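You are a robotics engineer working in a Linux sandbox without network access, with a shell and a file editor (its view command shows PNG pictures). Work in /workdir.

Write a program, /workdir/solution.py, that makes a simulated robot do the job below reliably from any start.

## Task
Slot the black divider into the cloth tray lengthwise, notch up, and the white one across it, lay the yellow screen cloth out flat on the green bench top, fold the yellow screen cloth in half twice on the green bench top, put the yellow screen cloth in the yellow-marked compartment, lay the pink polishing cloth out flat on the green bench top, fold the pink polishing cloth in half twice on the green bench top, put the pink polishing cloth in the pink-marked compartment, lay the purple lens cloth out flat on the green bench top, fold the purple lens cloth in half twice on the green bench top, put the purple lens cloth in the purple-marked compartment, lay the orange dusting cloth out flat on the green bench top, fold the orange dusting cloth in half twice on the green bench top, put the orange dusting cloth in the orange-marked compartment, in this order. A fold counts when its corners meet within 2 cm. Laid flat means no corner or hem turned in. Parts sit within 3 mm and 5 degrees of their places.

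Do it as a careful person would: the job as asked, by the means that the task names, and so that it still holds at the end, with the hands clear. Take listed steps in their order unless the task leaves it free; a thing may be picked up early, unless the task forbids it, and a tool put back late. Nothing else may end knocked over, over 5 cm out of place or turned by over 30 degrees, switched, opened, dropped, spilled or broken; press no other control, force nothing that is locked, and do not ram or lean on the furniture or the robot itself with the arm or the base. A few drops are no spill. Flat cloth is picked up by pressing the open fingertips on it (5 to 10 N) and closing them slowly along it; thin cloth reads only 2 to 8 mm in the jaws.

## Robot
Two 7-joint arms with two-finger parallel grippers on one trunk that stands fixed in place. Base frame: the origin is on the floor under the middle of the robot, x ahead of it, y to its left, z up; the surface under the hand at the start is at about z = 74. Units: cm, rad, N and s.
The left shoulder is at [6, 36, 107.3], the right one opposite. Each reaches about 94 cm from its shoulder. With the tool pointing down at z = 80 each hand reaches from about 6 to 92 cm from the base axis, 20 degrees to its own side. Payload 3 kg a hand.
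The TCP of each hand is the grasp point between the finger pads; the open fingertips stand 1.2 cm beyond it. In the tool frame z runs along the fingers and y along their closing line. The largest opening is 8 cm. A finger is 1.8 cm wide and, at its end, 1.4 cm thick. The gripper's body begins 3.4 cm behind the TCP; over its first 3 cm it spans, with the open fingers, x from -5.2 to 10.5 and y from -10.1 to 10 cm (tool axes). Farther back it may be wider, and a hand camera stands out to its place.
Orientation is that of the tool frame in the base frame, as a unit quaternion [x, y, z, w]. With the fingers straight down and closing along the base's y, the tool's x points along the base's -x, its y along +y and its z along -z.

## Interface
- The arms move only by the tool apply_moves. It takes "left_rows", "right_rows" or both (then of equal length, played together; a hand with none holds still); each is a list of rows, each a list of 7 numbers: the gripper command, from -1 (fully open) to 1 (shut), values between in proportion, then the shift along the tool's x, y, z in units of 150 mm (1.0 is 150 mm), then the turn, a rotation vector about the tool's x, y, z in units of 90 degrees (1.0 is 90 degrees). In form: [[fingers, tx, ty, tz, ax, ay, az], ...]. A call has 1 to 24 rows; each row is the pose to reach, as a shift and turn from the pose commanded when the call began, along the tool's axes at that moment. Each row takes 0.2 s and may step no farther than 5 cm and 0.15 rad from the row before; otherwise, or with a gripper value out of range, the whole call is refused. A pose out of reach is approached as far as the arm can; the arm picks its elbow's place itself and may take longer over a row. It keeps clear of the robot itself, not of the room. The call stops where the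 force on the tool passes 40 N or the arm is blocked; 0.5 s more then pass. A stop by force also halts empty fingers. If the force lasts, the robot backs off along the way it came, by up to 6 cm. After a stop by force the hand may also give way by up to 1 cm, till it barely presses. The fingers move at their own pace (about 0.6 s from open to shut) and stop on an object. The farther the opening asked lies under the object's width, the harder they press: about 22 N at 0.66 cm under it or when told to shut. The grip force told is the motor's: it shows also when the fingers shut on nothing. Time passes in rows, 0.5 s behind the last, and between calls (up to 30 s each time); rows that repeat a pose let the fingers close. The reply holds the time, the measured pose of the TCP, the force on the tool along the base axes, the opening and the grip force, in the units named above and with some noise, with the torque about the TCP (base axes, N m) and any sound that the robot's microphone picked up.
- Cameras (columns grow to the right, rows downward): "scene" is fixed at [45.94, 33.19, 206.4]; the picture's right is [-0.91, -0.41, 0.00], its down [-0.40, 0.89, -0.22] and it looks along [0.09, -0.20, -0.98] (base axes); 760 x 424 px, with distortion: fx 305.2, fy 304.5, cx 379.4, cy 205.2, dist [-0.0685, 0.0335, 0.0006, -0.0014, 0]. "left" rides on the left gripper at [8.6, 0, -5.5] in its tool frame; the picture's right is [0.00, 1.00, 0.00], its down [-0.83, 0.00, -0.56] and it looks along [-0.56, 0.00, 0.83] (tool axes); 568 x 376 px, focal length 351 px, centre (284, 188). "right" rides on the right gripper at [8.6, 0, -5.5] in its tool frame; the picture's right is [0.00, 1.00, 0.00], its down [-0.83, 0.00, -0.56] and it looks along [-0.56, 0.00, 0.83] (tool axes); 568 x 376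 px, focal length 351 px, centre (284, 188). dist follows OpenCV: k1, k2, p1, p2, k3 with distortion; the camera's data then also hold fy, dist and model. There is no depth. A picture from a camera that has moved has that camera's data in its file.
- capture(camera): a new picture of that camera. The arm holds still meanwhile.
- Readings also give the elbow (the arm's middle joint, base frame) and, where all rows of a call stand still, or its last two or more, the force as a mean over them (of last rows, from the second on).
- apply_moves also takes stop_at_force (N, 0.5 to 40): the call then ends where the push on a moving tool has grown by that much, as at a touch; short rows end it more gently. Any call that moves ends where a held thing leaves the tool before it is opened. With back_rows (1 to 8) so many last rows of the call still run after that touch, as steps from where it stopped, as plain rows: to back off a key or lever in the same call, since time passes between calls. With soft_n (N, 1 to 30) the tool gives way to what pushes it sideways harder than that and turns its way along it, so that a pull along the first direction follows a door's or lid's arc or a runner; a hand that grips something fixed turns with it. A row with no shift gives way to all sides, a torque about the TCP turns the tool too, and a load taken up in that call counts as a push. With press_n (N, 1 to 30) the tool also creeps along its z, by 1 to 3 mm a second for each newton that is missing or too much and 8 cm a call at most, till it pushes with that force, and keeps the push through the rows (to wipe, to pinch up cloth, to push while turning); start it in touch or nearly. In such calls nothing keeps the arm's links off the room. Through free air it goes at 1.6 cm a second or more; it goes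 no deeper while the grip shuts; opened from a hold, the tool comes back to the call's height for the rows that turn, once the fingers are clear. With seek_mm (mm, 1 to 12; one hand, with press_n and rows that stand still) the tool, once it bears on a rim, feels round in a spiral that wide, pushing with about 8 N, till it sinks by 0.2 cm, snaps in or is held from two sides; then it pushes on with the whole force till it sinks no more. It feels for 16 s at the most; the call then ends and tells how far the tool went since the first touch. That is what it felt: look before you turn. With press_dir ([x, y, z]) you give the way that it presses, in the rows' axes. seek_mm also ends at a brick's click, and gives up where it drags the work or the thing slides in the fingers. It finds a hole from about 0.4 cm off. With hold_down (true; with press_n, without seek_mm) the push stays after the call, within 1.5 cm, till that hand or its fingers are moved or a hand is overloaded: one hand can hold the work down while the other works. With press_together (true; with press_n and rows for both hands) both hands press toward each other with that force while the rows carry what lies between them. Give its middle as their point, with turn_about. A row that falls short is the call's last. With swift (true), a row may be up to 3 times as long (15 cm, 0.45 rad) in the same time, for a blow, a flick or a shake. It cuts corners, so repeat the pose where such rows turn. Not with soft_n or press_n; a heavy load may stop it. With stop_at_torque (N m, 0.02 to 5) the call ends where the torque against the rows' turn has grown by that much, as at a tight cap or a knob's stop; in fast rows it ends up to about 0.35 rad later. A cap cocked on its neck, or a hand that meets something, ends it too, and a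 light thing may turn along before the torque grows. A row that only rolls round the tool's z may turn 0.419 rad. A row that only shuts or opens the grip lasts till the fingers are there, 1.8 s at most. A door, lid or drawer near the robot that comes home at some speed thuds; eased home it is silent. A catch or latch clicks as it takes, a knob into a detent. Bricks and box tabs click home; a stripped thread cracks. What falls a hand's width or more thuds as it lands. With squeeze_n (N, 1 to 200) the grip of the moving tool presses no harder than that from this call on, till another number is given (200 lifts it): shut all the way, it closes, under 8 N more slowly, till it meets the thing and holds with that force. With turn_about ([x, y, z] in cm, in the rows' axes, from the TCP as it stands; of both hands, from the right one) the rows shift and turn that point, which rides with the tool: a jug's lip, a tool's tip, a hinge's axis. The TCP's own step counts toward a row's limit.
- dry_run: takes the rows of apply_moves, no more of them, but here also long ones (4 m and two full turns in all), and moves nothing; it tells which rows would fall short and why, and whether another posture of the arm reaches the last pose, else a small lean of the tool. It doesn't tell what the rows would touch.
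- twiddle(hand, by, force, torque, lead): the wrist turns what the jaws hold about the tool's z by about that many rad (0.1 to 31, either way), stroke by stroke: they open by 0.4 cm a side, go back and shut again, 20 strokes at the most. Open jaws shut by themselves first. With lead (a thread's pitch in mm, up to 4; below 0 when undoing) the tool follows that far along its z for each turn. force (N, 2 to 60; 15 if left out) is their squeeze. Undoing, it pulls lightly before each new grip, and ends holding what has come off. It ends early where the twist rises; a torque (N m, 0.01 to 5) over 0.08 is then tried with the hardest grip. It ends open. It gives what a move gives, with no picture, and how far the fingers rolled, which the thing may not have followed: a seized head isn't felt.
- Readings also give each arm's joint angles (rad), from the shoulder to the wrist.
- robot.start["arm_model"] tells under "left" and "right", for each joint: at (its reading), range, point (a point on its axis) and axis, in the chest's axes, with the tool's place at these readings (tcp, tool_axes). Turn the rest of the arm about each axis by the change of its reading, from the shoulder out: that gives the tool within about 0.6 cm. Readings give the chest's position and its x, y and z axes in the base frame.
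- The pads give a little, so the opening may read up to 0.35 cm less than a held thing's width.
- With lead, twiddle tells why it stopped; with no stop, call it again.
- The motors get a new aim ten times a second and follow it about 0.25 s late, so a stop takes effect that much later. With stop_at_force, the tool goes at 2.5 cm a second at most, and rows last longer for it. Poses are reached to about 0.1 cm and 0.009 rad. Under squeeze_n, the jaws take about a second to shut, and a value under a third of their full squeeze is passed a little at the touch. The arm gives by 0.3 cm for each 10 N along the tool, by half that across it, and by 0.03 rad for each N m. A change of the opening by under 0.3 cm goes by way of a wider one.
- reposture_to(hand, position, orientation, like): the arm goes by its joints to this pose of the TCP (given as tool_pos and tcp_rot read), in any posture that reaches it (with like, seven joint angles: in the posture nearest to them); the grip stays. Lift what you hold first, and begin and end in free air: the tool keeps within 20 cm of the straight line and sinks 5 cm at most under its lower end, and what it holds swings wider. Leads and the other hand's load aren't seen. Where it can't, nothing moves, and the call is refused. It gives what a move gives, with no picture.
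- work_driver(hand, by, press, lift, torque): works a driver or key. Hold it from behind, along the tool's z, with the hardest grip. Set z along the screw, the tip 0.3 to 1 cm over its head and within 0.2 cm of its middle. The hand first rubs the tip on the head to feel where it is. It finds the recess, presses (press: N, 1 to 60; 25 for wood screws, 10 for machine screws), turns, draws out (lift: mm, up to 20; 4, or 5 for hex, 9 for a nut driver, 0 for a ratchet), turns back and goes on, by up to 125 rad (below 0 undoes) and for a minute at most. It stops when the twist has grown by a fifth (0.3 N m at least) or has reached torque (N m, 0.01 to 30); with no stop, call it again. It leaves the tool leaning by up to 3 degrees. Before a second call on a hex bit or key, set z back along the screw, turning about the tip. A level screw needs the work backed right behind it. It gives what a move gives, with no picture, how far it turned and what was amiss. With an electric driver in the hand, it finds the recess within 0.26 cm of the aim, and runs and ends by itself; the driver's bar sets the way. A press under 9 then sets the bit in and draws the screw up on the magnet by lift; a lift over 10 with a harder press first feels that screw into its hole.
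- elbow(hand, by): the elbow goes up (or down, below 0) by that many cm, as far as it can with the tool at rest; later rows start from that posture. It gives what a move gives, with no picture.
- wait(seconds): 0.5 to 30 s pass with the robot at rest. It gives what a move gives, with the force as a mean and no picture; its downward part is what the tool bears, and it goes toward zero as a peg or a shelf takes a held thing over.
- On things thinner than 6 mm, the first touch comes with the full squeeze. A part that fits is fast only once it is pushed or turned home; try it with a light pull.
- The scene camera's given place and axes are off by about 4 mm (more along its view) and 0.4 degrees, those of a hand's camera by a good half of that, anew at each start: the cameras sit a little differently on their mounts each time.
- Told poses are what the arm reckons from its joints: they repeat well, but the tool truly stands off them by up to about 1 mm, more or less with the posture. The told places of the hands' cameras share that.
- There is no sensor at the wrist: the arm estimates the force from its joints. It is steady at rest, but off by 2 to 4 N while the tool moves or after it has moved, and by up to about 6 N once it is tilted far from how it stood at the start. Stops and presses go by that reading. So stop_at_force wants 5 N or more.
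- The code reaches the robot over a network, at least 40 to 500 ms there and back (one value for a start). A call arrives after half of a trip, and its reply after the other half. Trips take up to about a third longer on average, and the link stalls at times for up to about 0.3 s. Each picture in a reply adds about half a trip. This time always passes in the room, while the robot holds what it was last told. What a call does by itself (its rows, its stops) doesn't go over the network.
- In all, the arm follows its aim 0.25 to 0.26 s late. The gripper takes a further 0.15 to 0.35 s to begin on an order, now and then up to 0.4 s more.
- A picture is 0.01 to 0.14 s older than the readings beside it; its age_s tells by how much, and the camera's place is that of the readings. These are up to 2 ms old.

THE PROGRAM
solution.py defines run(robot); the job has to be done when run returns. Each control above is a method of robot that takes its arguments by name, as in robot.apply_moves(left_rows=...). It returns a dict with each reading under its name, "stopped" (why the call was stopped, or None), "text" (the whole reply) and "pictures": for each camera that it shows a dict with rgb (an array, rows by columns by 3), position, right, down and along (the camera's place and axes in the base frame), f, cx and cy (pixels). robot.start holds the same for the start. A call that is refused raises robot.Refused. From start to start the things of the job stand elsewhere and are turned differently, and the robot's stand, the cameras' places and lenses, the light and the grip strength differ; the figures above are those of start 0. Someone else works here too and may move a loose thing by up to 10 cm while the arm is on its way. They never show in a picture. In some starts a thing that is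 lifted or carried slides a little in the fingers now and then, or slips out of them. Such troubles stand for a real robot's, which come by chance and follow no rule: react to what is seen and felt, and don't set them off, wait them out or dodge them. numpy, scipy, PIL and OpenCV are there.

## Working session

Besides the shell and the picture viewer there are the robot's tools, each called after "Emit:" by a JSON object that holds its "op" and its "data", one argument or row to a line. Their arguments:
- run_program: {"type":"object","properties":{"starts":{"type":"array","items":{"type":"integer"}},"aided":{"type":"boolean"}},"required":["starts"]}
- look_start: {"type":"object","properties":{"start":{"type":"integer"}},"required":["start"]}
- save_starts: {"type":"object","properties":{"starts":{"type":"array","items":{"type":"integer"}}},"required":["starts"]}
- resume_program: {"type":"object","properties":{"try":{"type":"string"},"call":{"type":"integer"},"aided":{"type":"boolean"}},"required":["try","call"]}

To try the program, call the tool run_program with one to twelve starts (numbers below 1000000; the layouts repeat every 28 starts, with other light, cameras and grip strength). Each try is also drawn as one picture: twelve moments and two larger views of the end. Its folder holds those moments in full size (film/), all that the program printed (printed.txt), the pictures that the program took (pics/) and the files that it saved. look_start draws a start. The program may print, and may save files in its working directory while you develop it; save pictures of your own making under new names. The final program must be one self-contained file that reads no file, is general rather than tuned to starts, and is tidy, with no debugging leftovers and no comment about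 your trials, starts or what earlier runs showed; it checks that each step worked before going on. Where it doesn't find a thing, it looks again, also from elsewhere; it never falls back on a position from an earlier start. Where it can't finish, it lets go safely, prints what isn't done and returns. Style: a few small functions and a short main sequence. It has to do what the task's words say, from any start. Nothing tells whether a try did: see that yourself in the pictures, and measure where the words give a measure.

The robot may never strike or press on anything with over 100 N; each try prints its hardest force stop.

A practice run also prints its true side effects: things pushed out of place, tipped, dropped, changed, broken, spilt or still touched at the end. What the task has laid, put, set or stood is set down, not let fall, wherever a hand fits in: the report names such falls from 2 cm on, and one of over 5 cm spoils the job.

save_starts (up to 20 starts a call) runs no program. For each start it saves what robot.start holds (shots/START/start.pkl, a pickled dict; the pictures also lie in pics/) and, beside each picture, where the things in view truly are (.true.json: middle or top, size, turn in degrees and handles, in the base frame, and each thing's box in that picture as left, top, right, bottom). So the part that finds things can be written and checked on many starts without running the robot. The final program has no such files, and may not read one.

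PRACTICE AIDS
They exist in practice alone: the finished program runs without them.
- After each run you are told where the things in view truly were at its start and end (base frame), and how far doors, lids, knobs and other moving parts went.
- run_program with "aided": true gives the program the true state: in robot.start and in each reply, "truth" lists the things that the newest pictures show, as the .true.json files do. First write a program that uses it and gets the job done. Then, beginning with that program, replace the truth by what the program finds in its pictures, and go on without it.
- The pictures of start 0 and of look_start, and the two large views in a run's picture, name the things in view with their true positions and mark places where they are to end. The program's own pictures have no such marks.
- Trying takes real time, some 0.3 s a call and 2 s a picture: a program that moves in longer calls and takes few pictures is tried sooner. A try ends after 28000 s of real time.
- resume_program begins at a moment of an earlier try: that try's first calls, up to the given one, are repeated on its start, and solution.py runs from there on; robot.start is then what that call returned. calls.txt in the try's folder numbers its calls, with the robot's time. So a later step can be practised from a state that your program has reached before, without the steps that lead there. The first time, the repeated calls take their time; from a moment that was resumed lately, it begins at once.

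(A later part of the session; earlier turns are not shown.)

Emit:
{"op": "run_program", "data": {
  "starts": [178,180,181,182,183,184,185,186,187,188,189,190],
  "aided": true
}}

```text
start 178: the program ran to its end; ended at 674 s after 255 calls; force stops 0; side effects: none; picture: runs/124_start178/film.png
truly, at the start (base frame, cm): black divider middle [67.7, 8.5, 76.5], turned -83.0 degrees; white divider middle [72.8, 9.1, 76.5], turned -83.0 degrees; yellow screen cloth middle [35.2, 32.4, 75.7], its own corners [[38.9, 31.5, 74.1], [34.3, 40.1, 74.1], [31.3, 26.8, 74.6], [36.6, 21.1, 74.2]], 22% lying open; green bench top top [63.0, 7.5, 74.0], turned 90.0 degrees; yellow-marked compartment top [36.3, -17.8, 74.4], turned -90.0 degrees; pink polishing cloth middle [37.8, 56.6, 75.8], its own corners [[39.9, 49.9, 74.1], [32.4, 58.0, 74.1], [33.6, 68.5, 74.1], [43.0, 52.8, 74.1]], 38% lying open; pink-marked compartment top [53.7, -17.8, 74.4], turned -90.0 degrees; purple lens cloth middle [58.4, 54.9, 75.7], its own corners [[60.9, 58.4, 74.1], [54.4, 65.1, 74.1], [45.5, 55.2, 75.2], [59.2, 46.2, 74.1]], 41% lying open; purple-marked compartment top [36.3, -34.2, 74.4], turned -90.0 degrees; orange dusting cloth middle [67.4, 31.3, 76.4], its own corners [[68.2, 23.7, 75.1], [60.9, 30.4, 74.1], [58.3, 36.5, 74.8], [76.1, 33.9, 74.1]], 32% lying open; orange-marked compartment top [53.7, -34.2, 74.4], turned -90.0 degrees; divider stand middle [70.3, 8.8, 75.0], turned -83.0 degrees; cloth tray middle [45.0, -26.0, 76.0], turned -90.0 degrees
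truly, at the end (base frame, cm): black divider middle [67.7, 8.5, 76.5], turned -83.0 degrees; white divider middle [72.8, 9.1, 76.5], turned -83.0 degrees; yellow screen cloth middle [48.6, 14.3, 74.8], its own corners [[58.5, 18.4, 74.1], [39.3, 28.5, 74.1], [53.0, 13.3, 74.2], [51.7, -1.2, 75.7]], 59% lying open; green bench top top [63.0, 7.5, 74.0], turned 90.0 degrees; pink polishing cloth middle [37.8, 56.6, 75.8], its own corners [[39.9, 49.9, 74.1], [32.4, 58.0, 74.1], [33.6, 68.5, 74.1], [43.0, 52.8, 74.1]], 38% lying open; pink-marked compartment top [53.7, -17.8, 74.4], turned -90.0 degrees; purple lens cloth middle [58.4, 54.9, 75.7], its own corners [[60.9, 58.4, 74.1], [54.4, 65.1, 74.1], [45.5, 55.2, 75.2], [59.2, 46.2, 74.1]], 41% lying open; purple-marked compartment top [36.3, -34.2, 74.4], turned -90.0 degrees; orange dusting cloth middle [84.4, 36.2, 76.4], its own corners [[87.3, 32.3, 74.1], [81.8, 37.7, 74.1], [75.2, 37.3, 76.3], [88.5, 44.1, 74.1]], 22% lying open; orange-marked compartment top [53.7, -34.2, 74.4], turned -90.0 degrees; divider stand middle [70.3, 8.8, 75.0], turned -83.0 degrees; cloth tray middle [45.0, -26.0, 76.0], turned -90.0 degrees

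start 180: the program ran to its end; ended at 572 s after 225 calls; force stops 0; side effects: none; picture: runs/124_start180/film.png
truly, at the start (base frame, cm): black divider middle [68.8, -0.5, 76.5], turned -89.0 degrees; white divider middle [74.0, -0.4, 76.5], turned -89.0 degrees; yellow screen cloth middle [35.2, 27.4, 75.7], its own corners [[38.9, 26.5, 74.1], [34.3, 35.1, 74.1], [31.3, 21.8, 74.6], [36.6, 16.1, 74.2]], 22% lying open; green bench top top [63.0, 2.5, 74.0], turned 90.0 degrees; yellow-marked compartment top [36.3, -22.8, 74.4], turned -90.0 degrees; pink polishing cloth middle [37.9, 51.6, 75.8], its own corners [[39.9, 44.9, 74.1], [32.4, 53.0, 74.1], [33.5, 63.5, 74.1], [42.5, 48.2, 74.2]], 38% lying open; pink-marked compartment top [53.7, -22.8, 74.4], turned -90.0 degrees; purple lens cloth middle [63.2, 50.3, 75.3], its own corners [[65.6, 53.7, 74.1], [60.1, 61.3, 74.1], [49.9, 46.6, 74.1], [62.9, 42.6, 74.1]], 43% lying open; orange dusting cloth middle [66.4, 24.8, 75.4], its own corners [[63.5, 17.2, 74.4], [58.8, 23.2, 74.1], [59.0, 36.1, 74.6], [78.7, 28.7, 74.2]], 43% lying open; orange-marked compartment top [53.7, -39.2, 74.4], turned -90.0 degrees; divider stand middle [71.4, -0.4, 75.0], turned -89.0 degrees; cloth tray middle [45.0, -31.0, 76.0], turned -90.0 degrees
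truly, at the end (base frame, cm): black divider middle [68.8, -0.5, 76.5], turned -89.0 degrees; white divider middle [74.0, -0.4, 76.5], turned -89.0 degrees; yellow screen cloth middle [35.8, -22.1, 75.0], its own corners [[41.8, -17.4, 74.5], [40.0, -17.0, 74.6], [39.8, -18.2, 74.5], [43.4, -16.2, 75.9]], 30% lying open; green bench top top [63.0, 2.5, 74.0], turned 90.0 degrees; yellow-marked compartment top [36.3, -22.8, 74.4], turned -90.0 degrees; pink polishing cloth middle [37.9, 51.6, 75.8], its own corners [[39.9, 44.9, 74.1], [32.4, 53.0, 74.1], [33.5, 63.5, 74.1], [42.5, 48.2, 74.2]], 38% lying open; pink-marked compartment top [53.7, -22.8, 74.4], turned -90.0 degrees; purple lens cloth middle [63.2, 50.3, 75.3], its own corners [[65.6, 53.7, 74.1], [60.1, 61.3, 74.1], [49.9, 46.6, 74.1], [62.9, 42.6, 74.1]], 43% lying open; purple-marked compartment top [36.3, -39.2, 74.4], turned -90.0 degrees; orange dusting cloth middle [81.8, 35.2, 75.8], its own corners [[83.8, 28.0, 75.5], [77.4, 32.5, 74.1], [75.4, 33.4, 74.2], [81.1, 38.1, 74.3]], 22% lying open; orange-marked compartment top [53.7, -39.2, 74.4], turned -90.0 degrees; cloth tray middle [45.0, -31.0, 76.0], turned -90.0 degrees

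start 181: the program ran to its end; ended at 487 s after 207 calls; force stops 0; side effects: none; picture: runs/124_start181/film.png
truly, at the start (base frame, cm): black divider middle [67.4, -5.9, 76.5], turned -87.0 degrees; white divider middle [72.6, -5.6, 76.5], turned -87.0 degrees; yellow screen cloth middle [35.2, 27.4, 75.7], its own corners [[38.9, 26.5, 74.1], [34.3, 35.1, 74.1], [31.3, 21.8, 74.6], [36.6, 16.1, 74.2]], 22% lying open; green bench top top [63.0, 2.5, 74.0], turned 90.0 degrees; yellow-marked compartment top [36.3, -22.8, 74.4], turned -90.0 degrees; pink polishing cloth middle [37.8, 51.6, 75.8], its own corners [[39.9, 44.9, 74.1], [32.3, 53.0, 74.1], [33.4, 63.5, 74.1], [42.4, 48.2, 74.2]], 38% lying open; pink-marked compartment top [53.7, -22.8, 74.4], turned -90.0 degrees; purple lens cloth middle [60.4, 44.5, 75.6], its own corners [[63.0, 49.0, 74.1], [56.1, 53.9, 74.1], [46.1, 44.6, 74.7], [59.6, 39.3, 74.8]], 45% lying open; purple-marked compartment top [36.3, -39.2, 74.4], turned -90.0 degrees; orange dusting cloth middle [61.1, 22.0, 75.8], its own corners [[57.9, 16.4, 74.1], [53.4, 22.8, 74.1], [56.4, 34.0, 74.2], [73.3, 21.7, 74.1]], 38% lying open; orange-marked compartment top [53.7, -39.2, 74.4], turned -90.0 degrees; cloth tray middle [45.0, -31.0, 76.0], turned -90.0 degrees; divider stand middle [70.0, -5.7, 75.0], turned -87.0 degrees
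truly, at the end (base frame, cm): black divider middle [67.4, -5.9, 76.5], turned -87.0 degrees; white divider middle [72.6, -5.6, 76.5], turned -87.0 degrees; yellow screen cloth middle [35.6, 9.6, 74.4], its own corners [[46.4, 1.2, 75.0], [42.1, 1.0, 74.7], [21.8, 8.0, 74.2], [23.0, 6.2, 74.4]], 50% lying open; green bench top top [63.0, 2.5, 74.0], turned 90.0 degrees; yellow-marked compartment top [36.3, -22.8, 74.4], turned -90.0 degrees; pink polishing cloth middle [37.8, 51.6, 75.8], its own corners [[39.9, 44.9, 74.1], [32.3, 53.0, 74.1], [33.4, 63.5, 74.1], [42.4, 48.2, 74.2]], 38% lying open; pink-marked compartment top [53.7, -22.8, 74.4], turned -90.0 degrees; purple lens cloth middle [60.4, 44.5, 75.6], its own corners [[63.0, 49.0, 74.1], [56.1, 53.9, 74.1], [46.1, 44.6, 74.7], [59.6, 39.3, 74.8]], 45% lying open; purple-marked compartment top [36.3, -39.2, 74.4], turned -90.0 degrees; orange dusting cloth middle [81.7, 33.7, 76.2], its own corners [[79.1, 32.5, 75.0], [74.5, 34.6, 74.1], [77.8, 34.2, 74.2], [86.4, 31.2, 74.1]], 19% lying open; orange-marked compartment top [53.7, -39.2, 74.4], turned -90.0 degrees; black lead middle [56.9, -71.7, 74.3]; black test plug middle [68.4, -67.7, 74.5], turned -90.0 degrees; black test plug middle [68.4, -75.7, 74.5], turned -90.0 degrees; cloth tray middle [45.0, -31.0, 76.0], turned -90.0 degrees; red lead middle [56.9, -87.7, 74.3]

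start 182: the program ran to its end; ended at 657 s after 257 calls; force stops 0; side effects: none; picture: runs/124_start182/film.png
truly, at the start (base frame, cm): black divider middle [69.3, 8.2, 76.5], turned -101.0 degrees; white divider middle [74.5, 7.2, 76.5], turned -101.0 degrees; yellow screen cloth middle [35.2, 32.4, 75.7], its own corners [[38.9, 31.5, 74.1], [34.3, 40.1, 74.1], [31.3, 26.8, 74.6], [36.6, 21.1, 74.2]], 22% lying open; green bench top top [63.0, 7.5, 74.0], turned 90.0 degrees; yellow-marked compartment top [36.3, -17.8, 74.4], turned -90.0 degrees; pink polishing cloth middle [37.9, 56.6, 75.8], its own corners [[39.9, 49.9, 74.1], [32.4, 58.0, 74.1], [33.5, 68.5, 74.1], [42.5, 53.2, 74.2]], 38% lying open; pink-marked compartment top [53.7, -17.8, 74.4], turned -90.0 degrees; purple lens cloth middle [55.9, 50.3, 75.9], its own corners [[57.0, 53.6, 74.1], [51.0, 59.1, 74.1], [52.3, 55.1, 75.9], [54.9, 42.6, 74.1]], 31% lying open; purple-marked compartment top [36.3, -34.2, 74.4], turned -90.0 degrees; orange dusting cloth middle [66.0, 30.4, 75.5], its own corners [[63.2, 23.3, 74.1], [57.9, 29.6, 74.1], [59.2, 41.0, 74.5], [77.8, 33.1, 74.2]], 40% lying open; orange-marked compartment top [53.7, -34.2, 74.4], turned -90.0 degrees; cloth tray middle [45.0, -26.0, 76.0], turned -90.0 degrees; divider stand middle [71.9, 7.7, 75.0], turned -101.0 degrees
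truly, at the end (base frame, cm): black divider middle [69.3, 8.2, 76.5], turned -101.0 degrees; white divider middle [74.5, 7.2, 76.5], turned -101.0 degrees; yellow screen cloth middle [37.8, -16.9, 75.0], its own corners [[41.5, -12.2, 74.5], [41.9, -12.6, 74.6], [42.7, -12.0, 74.5], [43.0, -10.3, 76.2]], 30% lying open; green bench top top [63.0, 7.5, 74.0], turned 90.0 degrees; yellow-marked compartment top [36.3, -17.8, 74.4], turned -90.0 degrees; pink polishing cloth middle [37.9, 56.6, 75.8], its own corners [[39.9, 49.9, 74.1], [32.4, 58.0, 74.1], [33.5, 68.5, 74.1], [42.5, 53.2, 74.2]], 38% lying open; pink-marked compartment top [53.7, -17.8, 74.4], turned -90.0 degrees; purple lens cloth middle [55.9, 50.3, 75.9], its own corners [[57.0, 53.6, 74.1], [51.0, 59.1, 74.1], [52.3, 55.1, 75.9], [54.9, 42.6, 74.1]], 31% lying open; purple-marked compartment top [36.3, -34.2, 74.4], turned -90.0 degrees; orange dusting cloth middle [82.0, 39.4, 76.0], its own corners [[78.8, 34.0, 75.3], [72.9, 38.9, 74.1], [78.3, 42.5, 74.1], [87.1, 39.4, 74.1]], 25% lying open; orange-marked compartment top [53.7, -34.2, 74.4], turned -90.0 degrees; black lead middle [56.9, -66.7, 74.3]; black test plug middle [68.4, -62.7, 74.5], turned -90.0 degrees; black test plug middle [68.4, -70.8, 74.5], turned -90.0 degrees; red lead middle [56.9, -82.7, 74.3]; red test plug middle [68.4, -78.7, 74.5], turned -90.0 degrees

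start 183: the program ran to its end; ended at 311 s after 126 calls; force stops 4, the hardest at 59 N; side effects: cl yellow is still touched; picture: runs/124_start183/film.png
truly, at the start (base frame, cm): black divider middle [69.1, 6.1, 76.5], turned -99.0 degrees; white divider middle [74.2, 5.2, 76.5], turned -99.0 degrees; yellow screen cloth middle [35.2, 32.4, 75.7], its own corners [[38.9, 31.5, 74.1], [34.3, 40.1, 74.1], [31.3, 26.8, 74.6], [36.6, 21.1, 74.2]], 22% lying open; green bench top top [63.0, 7.5, 74.0], turned 90.0 degrees; yellow-marked compartment top [36.3, -17.8, 74.4], turned -90.0 degrees; pink polishing cloth middle [37.8, 56.6, 75.8], its own corners [[39.9, 49.9, 74.1], [32.3, 58.0, 74.1], [33.4, 68.5, 74.1], [42.4, 53.2, 74.2]], 38% lying open; pink-marked compartment top [53.7, -17.8, 74.4], turned -90.0 degrees; purple lens cloth middle [61.7, 57.4, 75.5], its own corners [[63.1, 62.0, 74.1], [58.1, 66.2, 74.1], [49.4, 61.2, 75.6], [59.7, 52.2, 74.6]], 40% lying open; purple-marked compartment top [36.3, -34.2, 74.4], turned -90.0 degrees; orange dusting cloth middle [64.6, 32.9, 75.8], its own corners [[62.9, 26.4, 74.1], [56.6, 32.9, 74.1], [56.9, 42.5, 74.2], [76.5, 36.6, 74.1]], 40% lying open; orange-marked compartment top [53.7, -34.2, 74.4], turned -90.0 degrees; cloth tray middle [45.0, -26.0, 76.0], turned -90.0 degrees; divider stand middle [71.7, 5.6, 75.0], turned -99.0 degrees
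truly, at the end (base frame, cm): black divider middle [69.1, 6.1, 76.5], turned -99.0 degrees; white divider middle [74.2, 5.2, 76.5], turned -99.0 degrees; yellow screen cloth middle [49.4, -62.9, 90.3], its own corners [[47.3, -66.4, 86.8], [46.5, -61.6, 102.5], [49.3, -66.2, 82.2], [51.1, -60.6, 74.3]], 18% lying open; green bench top top [63.0, 7.5, 74.0], turned 90.0 degrees; yellow-marked compartment top [36.3, -17.8, 74.4], turned -90.0 degrees; pink polishing cloth middle [37.8, 56.6, 75.8], its own corners [[39.9, 49.9, 74.1], [32.3, 58.0, 74.1], [33.4, 68.5, 74.1], [42.4, 53.2, 74.2]], 38% lying open; pink-marked compartment top [53.7, -17.8, 74.4], turned -90.0 degrees; purple lens cloth middle [61.7, 57.4, 75.5], its own corners [[63.1, 62.0, 74.1], [58.1, 66.2, 74.1], [49.4, 61.2, 75.6], [59.7, 52.2, 74.6]], 40% lying open; purple-marked compartment top [36.3, -34.2, 74.4], turned -90.0 degrees; orange dusting cloth middle [81.4, 38.7, 76.1], its own corners [[81.1, 36.3, 74.6], [72.5, 37.9, 74.1], [76.7, 38.9, 74.1], [87.7, 41.7, 74.1]], 21% lying open; orange-marked compartment top [53.7, -34.2, 74.4], turned -90.0 degrees; black lead middle [56.9, -66.7, 74.3]; black test plug middle [68.4, -62.7, 74.5], turned -90.0 degrees; black test plug middle [68.4, -70.7, 74.5], turned -90.0 degrees; red lead middle [56.9, -82.7, 74.3]; red test plug middle [68.4, -78.7, 74.5], turned -90.0 degrees
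Stopped because the cloth is not in the fingers. Not done: the yellow cloth, the pink cloth, the purple cloth, the orange cloth

start 184: the program ran to its end; ended at 443 s after 204 calls; force stops 0; side effects: none; picture: runs/124_start184/film.png
truly, at the start (base frame, cm): black divider middle [69.1, -14.9, 76.5], turned -101.0 degrees; white divider middle [74.2, -15.8, 76.5], turned -101.0 degrees; yellow screen cloth middle [35.2, 17.4, 75.7], its own corners [[38.9, 16.5, 74.1], [34.3, 25.1, 74.1], [31.3, 11.8, 74.6], [36.6, 6.1, 74.2]], 22% lying open; green bench top top [63.0, -7.5, 74.0], turned 90.0 degrees; yellow-marked compartment top [36.3, -32.8, 74.4], turned -90.0 degrees; pink polishing cloth middle [37.8, 41.6, 75.8], its own corners [[39.9, 34.9, 74.1], [32.4, 43.0, 74.1], [33.5, 53.5, 74.1], [42.5, 38.2, 74.2]], 38% lying open; pink-marked compartment top [53.7, -32.8, 74.4], turned -90.0 degrees; purple lens cloth middle [55.6, 33.9, 75.7], its own corners [[57.7, 36.4, 74.1], [49.7, 42.3, 74.1], [43.3, 33.8, 75.8], [56.0, 25.4, 74.1]], 40% lying open; purple-marked compartment top [36.3, -49.2, 74.4], turned -90.0 degrees; orange dusting cloth middle [61.0, 9.1, 75.7], its own corners [[57.3, 2.8, 74.2], [53.6, 11.3, 74.1], [57.6, 21.2, 74.3], [73.2, 8.3, 74.1]], 39% lying open; orange-marked compartment top [53.7, -49.2, 74.4], turned -90.0 degrees; cloth tray middle [45.0, -41.0, 76.0], turned -90.0 degrees; divider stand middle [71.7, -15.3, 75.0], turned -101.0 degrees
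truly, at the end (base frame, cm): black divider middle [69.1, -14.9, 76.5], turned -101.0 degrees; white divider middle [74.2, -15.8, 76.5], turned -101.0 degrees; yellow screen cloth middle [38.5, -31.0, 75.1], its own corners [[38.5, -28.2, 74.5], [42.7, -27.1, 74.5], [39.6, -25.0, 74.7], [39.8, -24.9, 75.0]], 28% lying open; green bench top top [63.0, -7.5, 74.0], turned 90.0 degrees; yellow-marked compartment top [36.3, -32.8, 74.4], turned -90.0 degrees; pink polishing cloth middle [37.8, 41.6, 75.8], its own corners [[39.9, 34.9, 74.1], [32.4, 43.0, 74.1], [33.5, 53.5, 74.1], [42.5, 38.2, 74.2]], 38% lying open; pink-marked compartment top [53.7, -32.8, 74.4], turned -90.0 degrees; purple lens cloth middle [55.6, 33.9, 75.7], its own corners [[57.7, 36.4, 74.1], [49.7, 42.3, 74.1], [43.3, 33.8, 75.8], [56.0, 25.4, 74.1]], 40% lying open; purple-marked compartment top [36.3, -49.2, 74.4], turned -90.0 degrees; orange dusting cloth middle [81.7, 25.5, 76.4], its own corners [[79.1, 22.1, 75.0], [76.0, 27.9, 74.1], [79.3, 30.1, 74.1], [87.3, 24.6, 74.4]], 22% lying open; orange-marked compartment top [53.7, -49.2, 74.4], turned -90.0 degrees; cloth tray middle [45.0, -41.0, 76.0], turned -90.0 degrees; black lead middle [56.9, -81.7, 74.3]; black test plug middle [68.4, -77.7, 74.5], turned -90.0 degrees

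start 185: the program ran to its end; ended at 454 s after 199 calls; force stops 0; side effects: none; picture: runs/124_start185/film.png
truly, at the start (base frame, cm): black divider middle [68.6, -7.6, 76.5], turned -95.0 degrees; white divider middle [73.8, -8.0, 76.5], turned -95.0 degrees; yellow screen cloth middle [35.2, 27.4, 75.7], its own corners [[38.9, 26.5, 74.1], [34.3, 35.1, 74.1], [31.3, 21.8, 74.6], [36.6, 16.1, 74.2]], 22% lying open; green bench top top [63.0, 2.5, 74.0], turned 90.0 degrees; yellow-marked compartment top [36.3, -22.8, 74.4], turned -90.0 degrees; pink polishing cloth middle [37.9, 51.6, 75.8], its own corners [[39.9, 44.9, 74.1], [32.4, 53.0, 74.1], [33.5, 63.5, 74.1], [42.5, 48.2, 74.2]], 38% lying open; pink-marked compartment top [53.7, -22.8, 74.4], turned -90.0 degrees; purple lens cloth middle [60.6, 54.2, 75.7], its own corners [[62.8, 56.2, 74.1], [56.8, 64.9, 75.6], [55.6, 56.0, 76.1], [62.6, 47.1, 74.1]], 36% lying open; purple-marked compartment top [36.3, -39.2, 74.4], turned -90.0 degrees; orange dusting cloth middle [63.7, 23.3, 75.4], its own corners [[61.2, 16.1, 74.3], [57.1, 21.6, 74.1], [53.0, 31.2, 74.2], [75.2, 29.0, 74.1]], 42% lying open; orange-marked compartment top [53.7, -39.2, 74.4], turned -90.0 degrees; cloth tray middle [45.0, -31.0, 76.0], turned -90.0 degrees; divider stand middle [71.2, -7.8, 75.0], turned -95.0 degrees
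truly, at the end (base frame, cm): black divider middle [68.6, -7.6, 76.5], turned -95.0 degrees; white divider middle [73.8, -8.0, 76.5], turned -95.0 degrees; yellow screen cloth middle [36.7, -22.3, 75.0], its own corners [[42.6, -16.1, 75.4], [40.5, -17.9, 74.5], [42.6, -16.8, 74.9], [42.1, -16.3, 75.2]], 26% lying open; green bench top top [63.0, 2.5, 74.0], turned 90.0 degrees; yellow-marked compartment top [36.3, -22.8, 74.4], turned -90.0 degrees; pink polishing cloth middle [37.9, 51.6, 75.8], its own corners [[39.9, 44.9, 74.1], [32.4, 53.0, 74.1], [33.5, 63.5, 74.1], [42.5, 48.2, 74.2]], 38% lying open; pink-marked compartment top [53.7, -22.8, 74.4], turned -90.0 degrees; purple lens cloth middle [60.6, 54.2, 75.7], its own corners [[62.8, 56.2, 74.1], [56.8, 64.9, 75.6], [55.6, 56.0, 76.1], [62.6, 47.1, 74.1]], 36% lying open; purple-marked compartment top [36.3, -39.2, 74.4], turned -90.0 degrees; orange dusting cloth middle [81.5, 34.7, 75.9], its own corners [[79.9, 27.7, 75.7], [73.7, 34.3, 74.1], [76.9, 34.8, 74.1], [87.7, 39.2, 74.1]], 22% lying open; cloth tray middle [45.0, -31.0, 76.0], turned -90.0 degrees

start 186: the program ran to its end; ended at 400 s after 175 calls; force stops 1, the hardest at 40 N; side effects: none; picture: runs/124_start186/film.png
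truly, at the start (base frame, cm): black divider middle [69.1, 0.1, 76.5], turned -89.0 degrees; white divider middle [74.3, 0.2, 76.5], turned -89.0 degrees; yellow screen cloth middle [35.2, 27.4, 75.7], its own corners [[38.9, 26.5, 74.1], [34.3, 35.1, 74.1], [31.3, 21.8, 74.6], [36.6, 16.1, 74.2]], 22% lying open; green bench top top [63.0, 2.5, 74.0], turned 90.0 degrees; yellow-marked compartment top [36.3, -22.8, 74.4], turned -90.0 degrees; pink polishing cloth middle [37.8, 51.6, 75.8], its own corners [[39.9, 44.9, 74.1], [32.3, 53.0, 74.1], [33.4, 63.5, 74.1], [42.4, 48.2, 74.2]], 38% lying open; pink-marked compartment top [53.7, -22.8, 74.4], turned -90.0 degrees; purple lens cloth middle [60.4, 42.5, 75.6], its own corners [[61.5, 46.2, 74.1], [56.6, 52.4, 74.1], [48.1, 43.2, 76.4], [60.0, 34.3, 74.1]], 40% lying open; purple-marked compartment top [36.3, -39.2, 74.4], turned -90.0 degrees; orange dusting cloth middle [61.2, 21.3, 75.8], its own corners [[58.0, 14.6, 74.1], [53.6, 20.3, 74.1], [51.2, 26.7, 74.4], [70.6, 29.2, 74.1]], 36% lying open; orange-marked compartment top [53.7, -39.2, 74.4], turned -90.0 degrees; cloth tray middle [45.0, -31.0, 76.0], turned -90.0 degrees; divider stand middle [71.7, 0.2, 75.0], turned -89.0 degrees
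truly, at the end (base frame, cm): black divider middle [69.1, 0.1, 76.5], turned -89.0 degrees; white divider middle [74.3, 0.2, 76.5], turned -89.0 degrees; yellow screen cloth middle [35.7, -23.1, 75.1], its own corners [[43.5, -16.0, 74.8], [28.7, -28.9, 74.5], [41.6, -17.6, 74.5], [41.6, -16.8, 74.7]], 30% lying open; green bench top top [63.0, 2.5, 74.0], turned 90.0 degrees; yellow-marked compartment top [36.3, -22.8, 74.4], turned -90.0 degrees; pink polishing cloth middle [37.8, 51.6, 75.8], its own corners [[39.9, 44.9, 74.1], [32.3, 53.0, 74.1], [33.4, 63.5, 74.1], [42.4, 48.2, 74.2]], 38% lying open; pink-marked compartment top [53.7, -22.8, 74.4], turned -90.0 degrees; purple lens cloth middle [60.4, 42.5, 75.6], its own corners [[61.5, 46.2, 74.1], [56.6, 52.4, 74.1], [48.1, 43.2, 76.4], [60.0, 34.3, 74.1]], 40% lying open; purple-marked compartment top [36.3, -39.2, 74.4], turned -90.0 degrees; orange dusting cloth middle [82.2, 36.1, 76.3], its own corners [[75.9, 33.4, 74.1], [73.7, 35.5, 74.1], [78.9, 36.4, 74.1], [88.7, 38.2, 74.1]], 22% lying open; orange-marked compartment top [53.7, -39.2, 74.4], turned -90.0 degrees; cloth tray middle [45.0, -31.0, 76.0], turned -90.0 degrees

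start 187: the program ran to its end; ended at 447 s after 201 calls; force stops 0; side effects: none; picture: runs/124_start187/film.png
truly, at the start (base frame, cm): black divider middle [68.6, -3.7, 76.5], turned -93.0 degrees; white divider middle [73.8, -3.9, 76.5], turned -93.0 degrees; yellow screen cloth middle [35.2, 27.4, 75.7], its own corners [[38.9, 26.5, 74.1], [34.3, 35.1, 74.1], [31.3, 21.8, 74.6], [36.6, 16.1, 74.2]], 22% lying open; green bench top top [63.0, 2.5, 74.0], turned 90.0 degrees; yellow-marked compartment top [36.3, -22.8, 74.4], turned -90.0 degrees; pink polishing cloth middle [37.9, 51.6, 75.8], its own corners [[39.9, 44.9, 74.1], [32.4, 53.0, 74.1], [33.5, 63.5, 74.1], [42.5, 48.2, 74.2]], 38% lying open; pink-marked compartment top [53.7, -22.8, 74.4], turned -90.0 degrees; purple lens cloth middle [62.4, 44.0, 75.4], its own corners [[65.2, 47.1, 74.1], [59.4, 55.2, 74.1], [48.5, 43.3, 75.0], [60.9, 37.1, 74.1]], 44% lying open; purple-marked compartment top [36.3, -39.2, 74.4], turned -90.0 degrees; orange dusting cloth middle [60.2, 23.5, 75.6], its own corners [[55.0, 17.9, 74.2], [52.4, 25.4, 74.1], [58.6, 36.2, 74.6], [72.7, 22.0, 74.1]], 39% lying open; orange-marked compartment top [53.7, -39.2, 74.4], turned -90.0 degrees; cloth tray middle [45.0, -31.0, 76.0], turned -90.0 degrees; divider stand middle [71.2, -3.8, 75.0], turned -93.0 degrees
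truly, at the end (base frame, cm): black divider middle [68.6, -3.7, 76.5], turned -93.0 degrees; white divider middle [73.8, -3.9, 76.5], turned -93.0 degrees; yellow screen cloth middle [36.6, -22.5, 74.9], its own corners [[42.0, -15.9, 75.3], [42.4, -16.3, 75.1], [42.3, -16.4, 74.9], [41.1, -18.3, 74.5]], 27% lying open; green bench top top [63.0, 2.5, 74.0], turned 90.0 degrees; yellow-marked compartment top [36.3, -22.8, 74.4], turned -90.0 degrees; pink polishing cloth middle [37.9, 51.6, 75.8], its own corners [[39.9, 44.9, 74.1], [32.4, 53.0, 74.1], [33.5, 63.5, 74.1], [42.5, 48.2, 74.2]], 38% lying open; pink-marked compartment top [53.7, -22.8, 74.4], turned -90.0 degrees; purple lens cloth middle [72.2, 36.5, 74.8], its own corners [[63.5, 33.5, 75.1], [60.9, 43.5, 74.1], [68.3, 34.5, 75.4], [82.5, 36.2, 74.9]], 42% lying open; purple-marked compartment top [36.3, -39.2, 74.4], turned -90.0 degrees; orange dusting cloth middle [81.5, 33.5, 76.3], its own corners [[77.5, 31.1, 75.2], [74.3, 32.9, 74.7], [81.7, 37.5, 74.2], [83.2, 29.2, 74.2]], 23% lying open; orange-marked compartment top [53.7, -39.2, 74.4], turned -90.0 degrees; cloth tray middle [45.0, -31.0, 76.0], turned -90.0 degrees

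start 188: the program ran to its end; ended at 546 s after 225 calls; force stops 0; side effects: cl yellow is still touched; picture: runs/124_start188/film.png
truly, at the start (base frame, cm): black divider middle [68.3, -5.8, 76.5], turned -88.0 degrees; white divider middle [73.5, -5.6, 76.5], turned -88.0 degrees; yellow screen cloth middle [35.2, 27.4, 75.7], its own corners [[38.9, 26.5, 74.1], [34.3, 35.1, 74.1], [31.3, 21.8, 74.6], [36.6, 16.1, 74.2]], 22% lying open; green bench top top [63.0, 2.5, 74.0], turned 90.0 degrees; yellow-marked compartment top [36.3, -22.8, 74.4], turned -90.0 degrees; pink polishing cloth middle [37.9, 51.6, 75.8], its own corners [[39.9, 44.9, 74.1], [32.4, 53.0, 74.1], [33.5, 63.5, 74.1], [42.5, 48.2, 74.2]], 38% lying open; pink-marked compartment top [53.7, -22.8, 74.4], turned -90.0 degrees; purple lens cloth middle [58.3, 43.6, 75.5], its own corners [[59.6, 48.2, 74.1], [54.5, 51.8, 74.1], [45.8, 46.8, 74.1], [57.8, 39.6, 74.1]], 41% lying open; orange dusting cloth middle [66.6, 27.0, 75.7], its own corners [[62.4, 20.4, 75.1], [58.0, 27.2, 74.4], [68.0, 28.0, 77.7], [77.3, 22.5, 74.1]], 31% lying open; orange-marked compartment top [53.7, -39.2, 74.4], turned -90.0 degrees; cloth tray middle [45.0, -31.0, 76.0], turned -90.0 degrees; divider stand middle [70.9, -5.7, 75.0], turned -88.0 degrees
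truly, at the end (base frame, cm): black divider middle [68.3, -5.8, 76.5], turned -88.0 degrees; white divider middle [73.5, -5.6, 76.5], turned -88.0 degrees; yellow screen cloth middle [47.6, 9.1, 75.2], its own corners [[38.5, -6.3, 76.2], [54.7, 9.8, 75.7], [51.8, 25.7, 78.1], [58.5, 2.9, 75.0]], 54% lying open; green bench top top [63.0, 2.5, 74.0], turned 90.0 degrees; yellow-marked compartment top [36.3, -22.8, 74.4], turned -90.0 degrees; pink polishing cloth middle [37.9, 51.6, 75.8], its own corners [[39.9, 44.9, 74.1], [32.4, 53.0, 74.1], [33.5, 63.5, 74.1], [42.5, 48.2, 74.2]], 38% lying open; pink-marked compartment top [53.7, -22.8, 74.4], turned -90.0 degrees; purple lens cloth middle [58.3, 43.6, 75.5], its own corners [[59.6, 48.2, 74.1], [54.5, 51.8, 74.1], [45.8, 46.8, 74.1], [57.8, 39.6, 74.1]], 41% lying open; purple-marked compartment top [36.3, -39.2, 74.4], turned -90.0 degrees; orange dusting cloth middle [79.5, 33.1, 76.0], its own corners [[82.4, 28.4, 76.5], [71.4, 34.7, 74.2], [80.8, 39.9, 74.3], [83.2, 32.8, 74.2]], 27% lying open; orange-marked compartment top [53.7, -39.2, 74.4], turned -90.0 degrees; cloth tray middle [45.0, -31.0, 76.0], turned -90.0 degrees; divider stand middle [70.9, -5.7, 75.0], turned -88.0 degrees

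start 189: the program ran to its end; ended at 480 s after 228 calls; force stops 0; side effects: none; picture: runs/124_start189/film.png
truly, at the start (base frame, cm): black divider middle [67.5, -21.2, 76.5], turned -92.0 degrees; white divider middle [72.7, -21.3, 76.5], turned -92.0 degrees; yellow screen cloth middle [35.2, 17.4, 75.7], its own corners [[38.9, 16.5, 74.1], [34.3, 25.1, 74.1], [31.3, 11.8, 74.6], [36.6, 6.1, 74.2]], 22% lying open; green bench top top [63.0, -7.5, 74.0], turned 90.0 degrees; yellow-marked compartment top [36.3, -32.8, 74.4], turned -90.0 degrees; pink polishing cloth middle [37.8, 41.6, 75.8], its own corners [[39.9, 34.9, 74.1], [32.4, 43.0, 74.1], [33.5, 53.5, 74.1], [42.5, 38.2, 74.2]], 38% lying open; pink-marked compartment top [53.7, -32.8, 74.4], turned -90.0 degrees; purple lens cloth middle [63.7, 37.3, 76.0], its own corners [[64.4, 38.8, 74.1], [58.5, 43.7, 74.1], [51.8, 38.6, 74.1], [64.2, 27.9, 74.1]], 34% lying open; orange dusting cloth middle [61.6, 10.1, 75.9], its own corners [[57.0, 5.0, 74.7], [52.6, 10.5, 74.1], [58.8, 12.4, 75.7], [74.0, 10.6, 74.1]], 36% lying open; orange-marked compartment top [53.7, -49.2, 74.4], turned -90.0 degrees; cloth tray middle [45.0, -41.0, 76.0], turned -90.0 degrees; divider stand middle [70.1, -21.3, 75.0], turned -92.0 degrees
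truly, at the end (base frame, cm): black divider middle [67.5, -21.2, 76.5], turned -92.0 degrees; white divider middle [72.7, -21.3, 76.5], turned -92.0 degrees; yellow screen cloth middle [28.7, 12.5, 74.5], its own corners [[22.0, 8.5, 74.1], [21.9, 8.3, 74.8], [20.6, 9.4, 73.2], [22.4, 8.2, 74.3]], 28% lying open; green bench top top [63.0, -7.5, 74.0], turned 90.0 degrees; yellow-marked compartment top [36.3, -32.8, 74.4], turned -90.0 degrees; pink polishing cloth middle [37.8, 41.6, 75.8], its own corners [[39.9, 34.9, 74.1], [32.4, 43.0, 74.1], [33.5, 53.5, 74.1], [42.5, 38.2, 74.2]], 38% lying open; pink-marked compartment top [53.7, -32.8, 74.4], turned -90.0 degrees; purple lens cloth middle [63.7, 37.3, 76.0], its own corners [[64.4, 38.8, 74.1], [58.5, 43.7, 74.1], [51.8, 38.6, 74.1], [64.2, 27.9, 74.1]], 34% lying open; purple-marked compartment top [36.3, -49.2, 74.4], turned -90.0 degrees; orange dusting cloth middle [81.1, 21.7, 76.2], its own corners [[73.5, 22.8, 74.8], [77.1, 14.4, 74.1], [75.7, 28.9, 76.4], [86.3, 19.5, 74.1]], 32% lying open; orange-marked compartment top [53.7, -49.2, 74.4], turned -90.0 degrees

start 190: the program ran to its end; ended at 448 s after 186 calls; force stops 0; side effects: none; picture: runs/124_start190/film.png
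truly, at the start (base frame, cm): black divider middle [69.1, -6.8, 76.5], turned -100.0 degrees; white divider middle [74.2, -7.7, 76.5], turned -100.0 degrees; yellow screen cloth middle [35.2, 27.4, 75.7], its own corners [[38.9, 26.5, 74.1], [34.3, 35.1, 74.1], [31.3, 21.8, 74.6], [36.6, 16.1, 74.2]], 22% lying open; green bench top top [63.0, 2.5, 74.0], turned 90.0 degrees; yellow-marked compartment top [36.3, -22.8, 74.4], turned -90.0 degrees; pink polishing cloth middle [37.8, 51.6, 75.8], its own corners [[39.9, 44.9, 74.1], [32.3, 53.0, 74.1], [33.4, 63.5, 74.1], [42.4, 48.2, 74.2]], 38% lying open; pink-marked compartment top [53.7, -22.8, 74.4], turned -90.0 degrees; purple lens cloth middle [60.9, 49.3, 75.3], its own corners [[62.4, 53.9, 74.1], [57.9, 59.3, 74.1], [47.7, 52.9, 74.8], [59.2, 43.7, 74.1]], 42% lying open; purple-marked compartment top [36.3, -39.2, 74.4], turned -90.0 degrees; orange dusting cloth middle [66.6, 24.5, 75.9], its own corners [[62.3, 18.2, 75.2], [57.8, 25.1, 74.1], [61.3, 23.1, 77.9], [78.6, 26.3, 74.1]], 26% lying open; orange-marked compartment top [53.7, -39.2, 74.4], turned -90.0 degrees; cloth tray middle [45.0, -31.0, 76.0], turned -90.0 degrees; divider stand middle [71.6, -7.3, 75.0], turned -100.0 degrees
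truly, at the end (base frame, cm): black divider middle [69.1, -6.8, 76.5], turned -100.0 degrees; white divider middle [74.2, -7.7, 76.5], turned -100.0 degrees; yellow screen cloth middle [36.0, -22.3, 74.9], its own corners [[41.6, -16.1, 75.0], [40.8, -16.9, 74.5], [41.4, -16.5, 74.6], [42.2, -16.6, 75.0]], 26% lying open; green bench top top [63.0, 2.5, 74.0], turned 90.0 degrees; yellow-marked compartment top [36.3, -22.8, 74.4], turned -90.0 degrees; pink polishing cloth middle [37.8, 51.6, 75.8], its own corners [[39.9, 44.9, 74.1], [32.3, 53.0, 74.1], [33.4, 63.5, 74.1], [42.4, 48.2, 74.2]], 38% lying open; pink-marked compartment top [53.7, -22.8, 74.4], turned -90.0 degrees; purple lens cloth middle [60.9, 49.3, 75.3], its own corners [[62.4, 53.9, 74.1], [57.9, 59.3, 74.1], [47.7, 52.9, 74.8], [59.2, 43.7, 74.1]], 42% lying open; purple-marked compartment top [36.3, -39.2, 74.4], turned -90.0 degrees; orange dusting cloth middle [81.0, 33.3, 76.2], its own corners [[74.9, 29.9, 74.1], [74.1, 29.5, 74.9], [77.2, 34.3, 75.2], [87.1, 29.6, 74.1]], 24% lying open; orange-marked compartment top [53.7, -39.2, 74.4], turned -90.0 degrees; cloth tray middle [45.0, -31.0, 76.0], turned -90.0 degrees
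```

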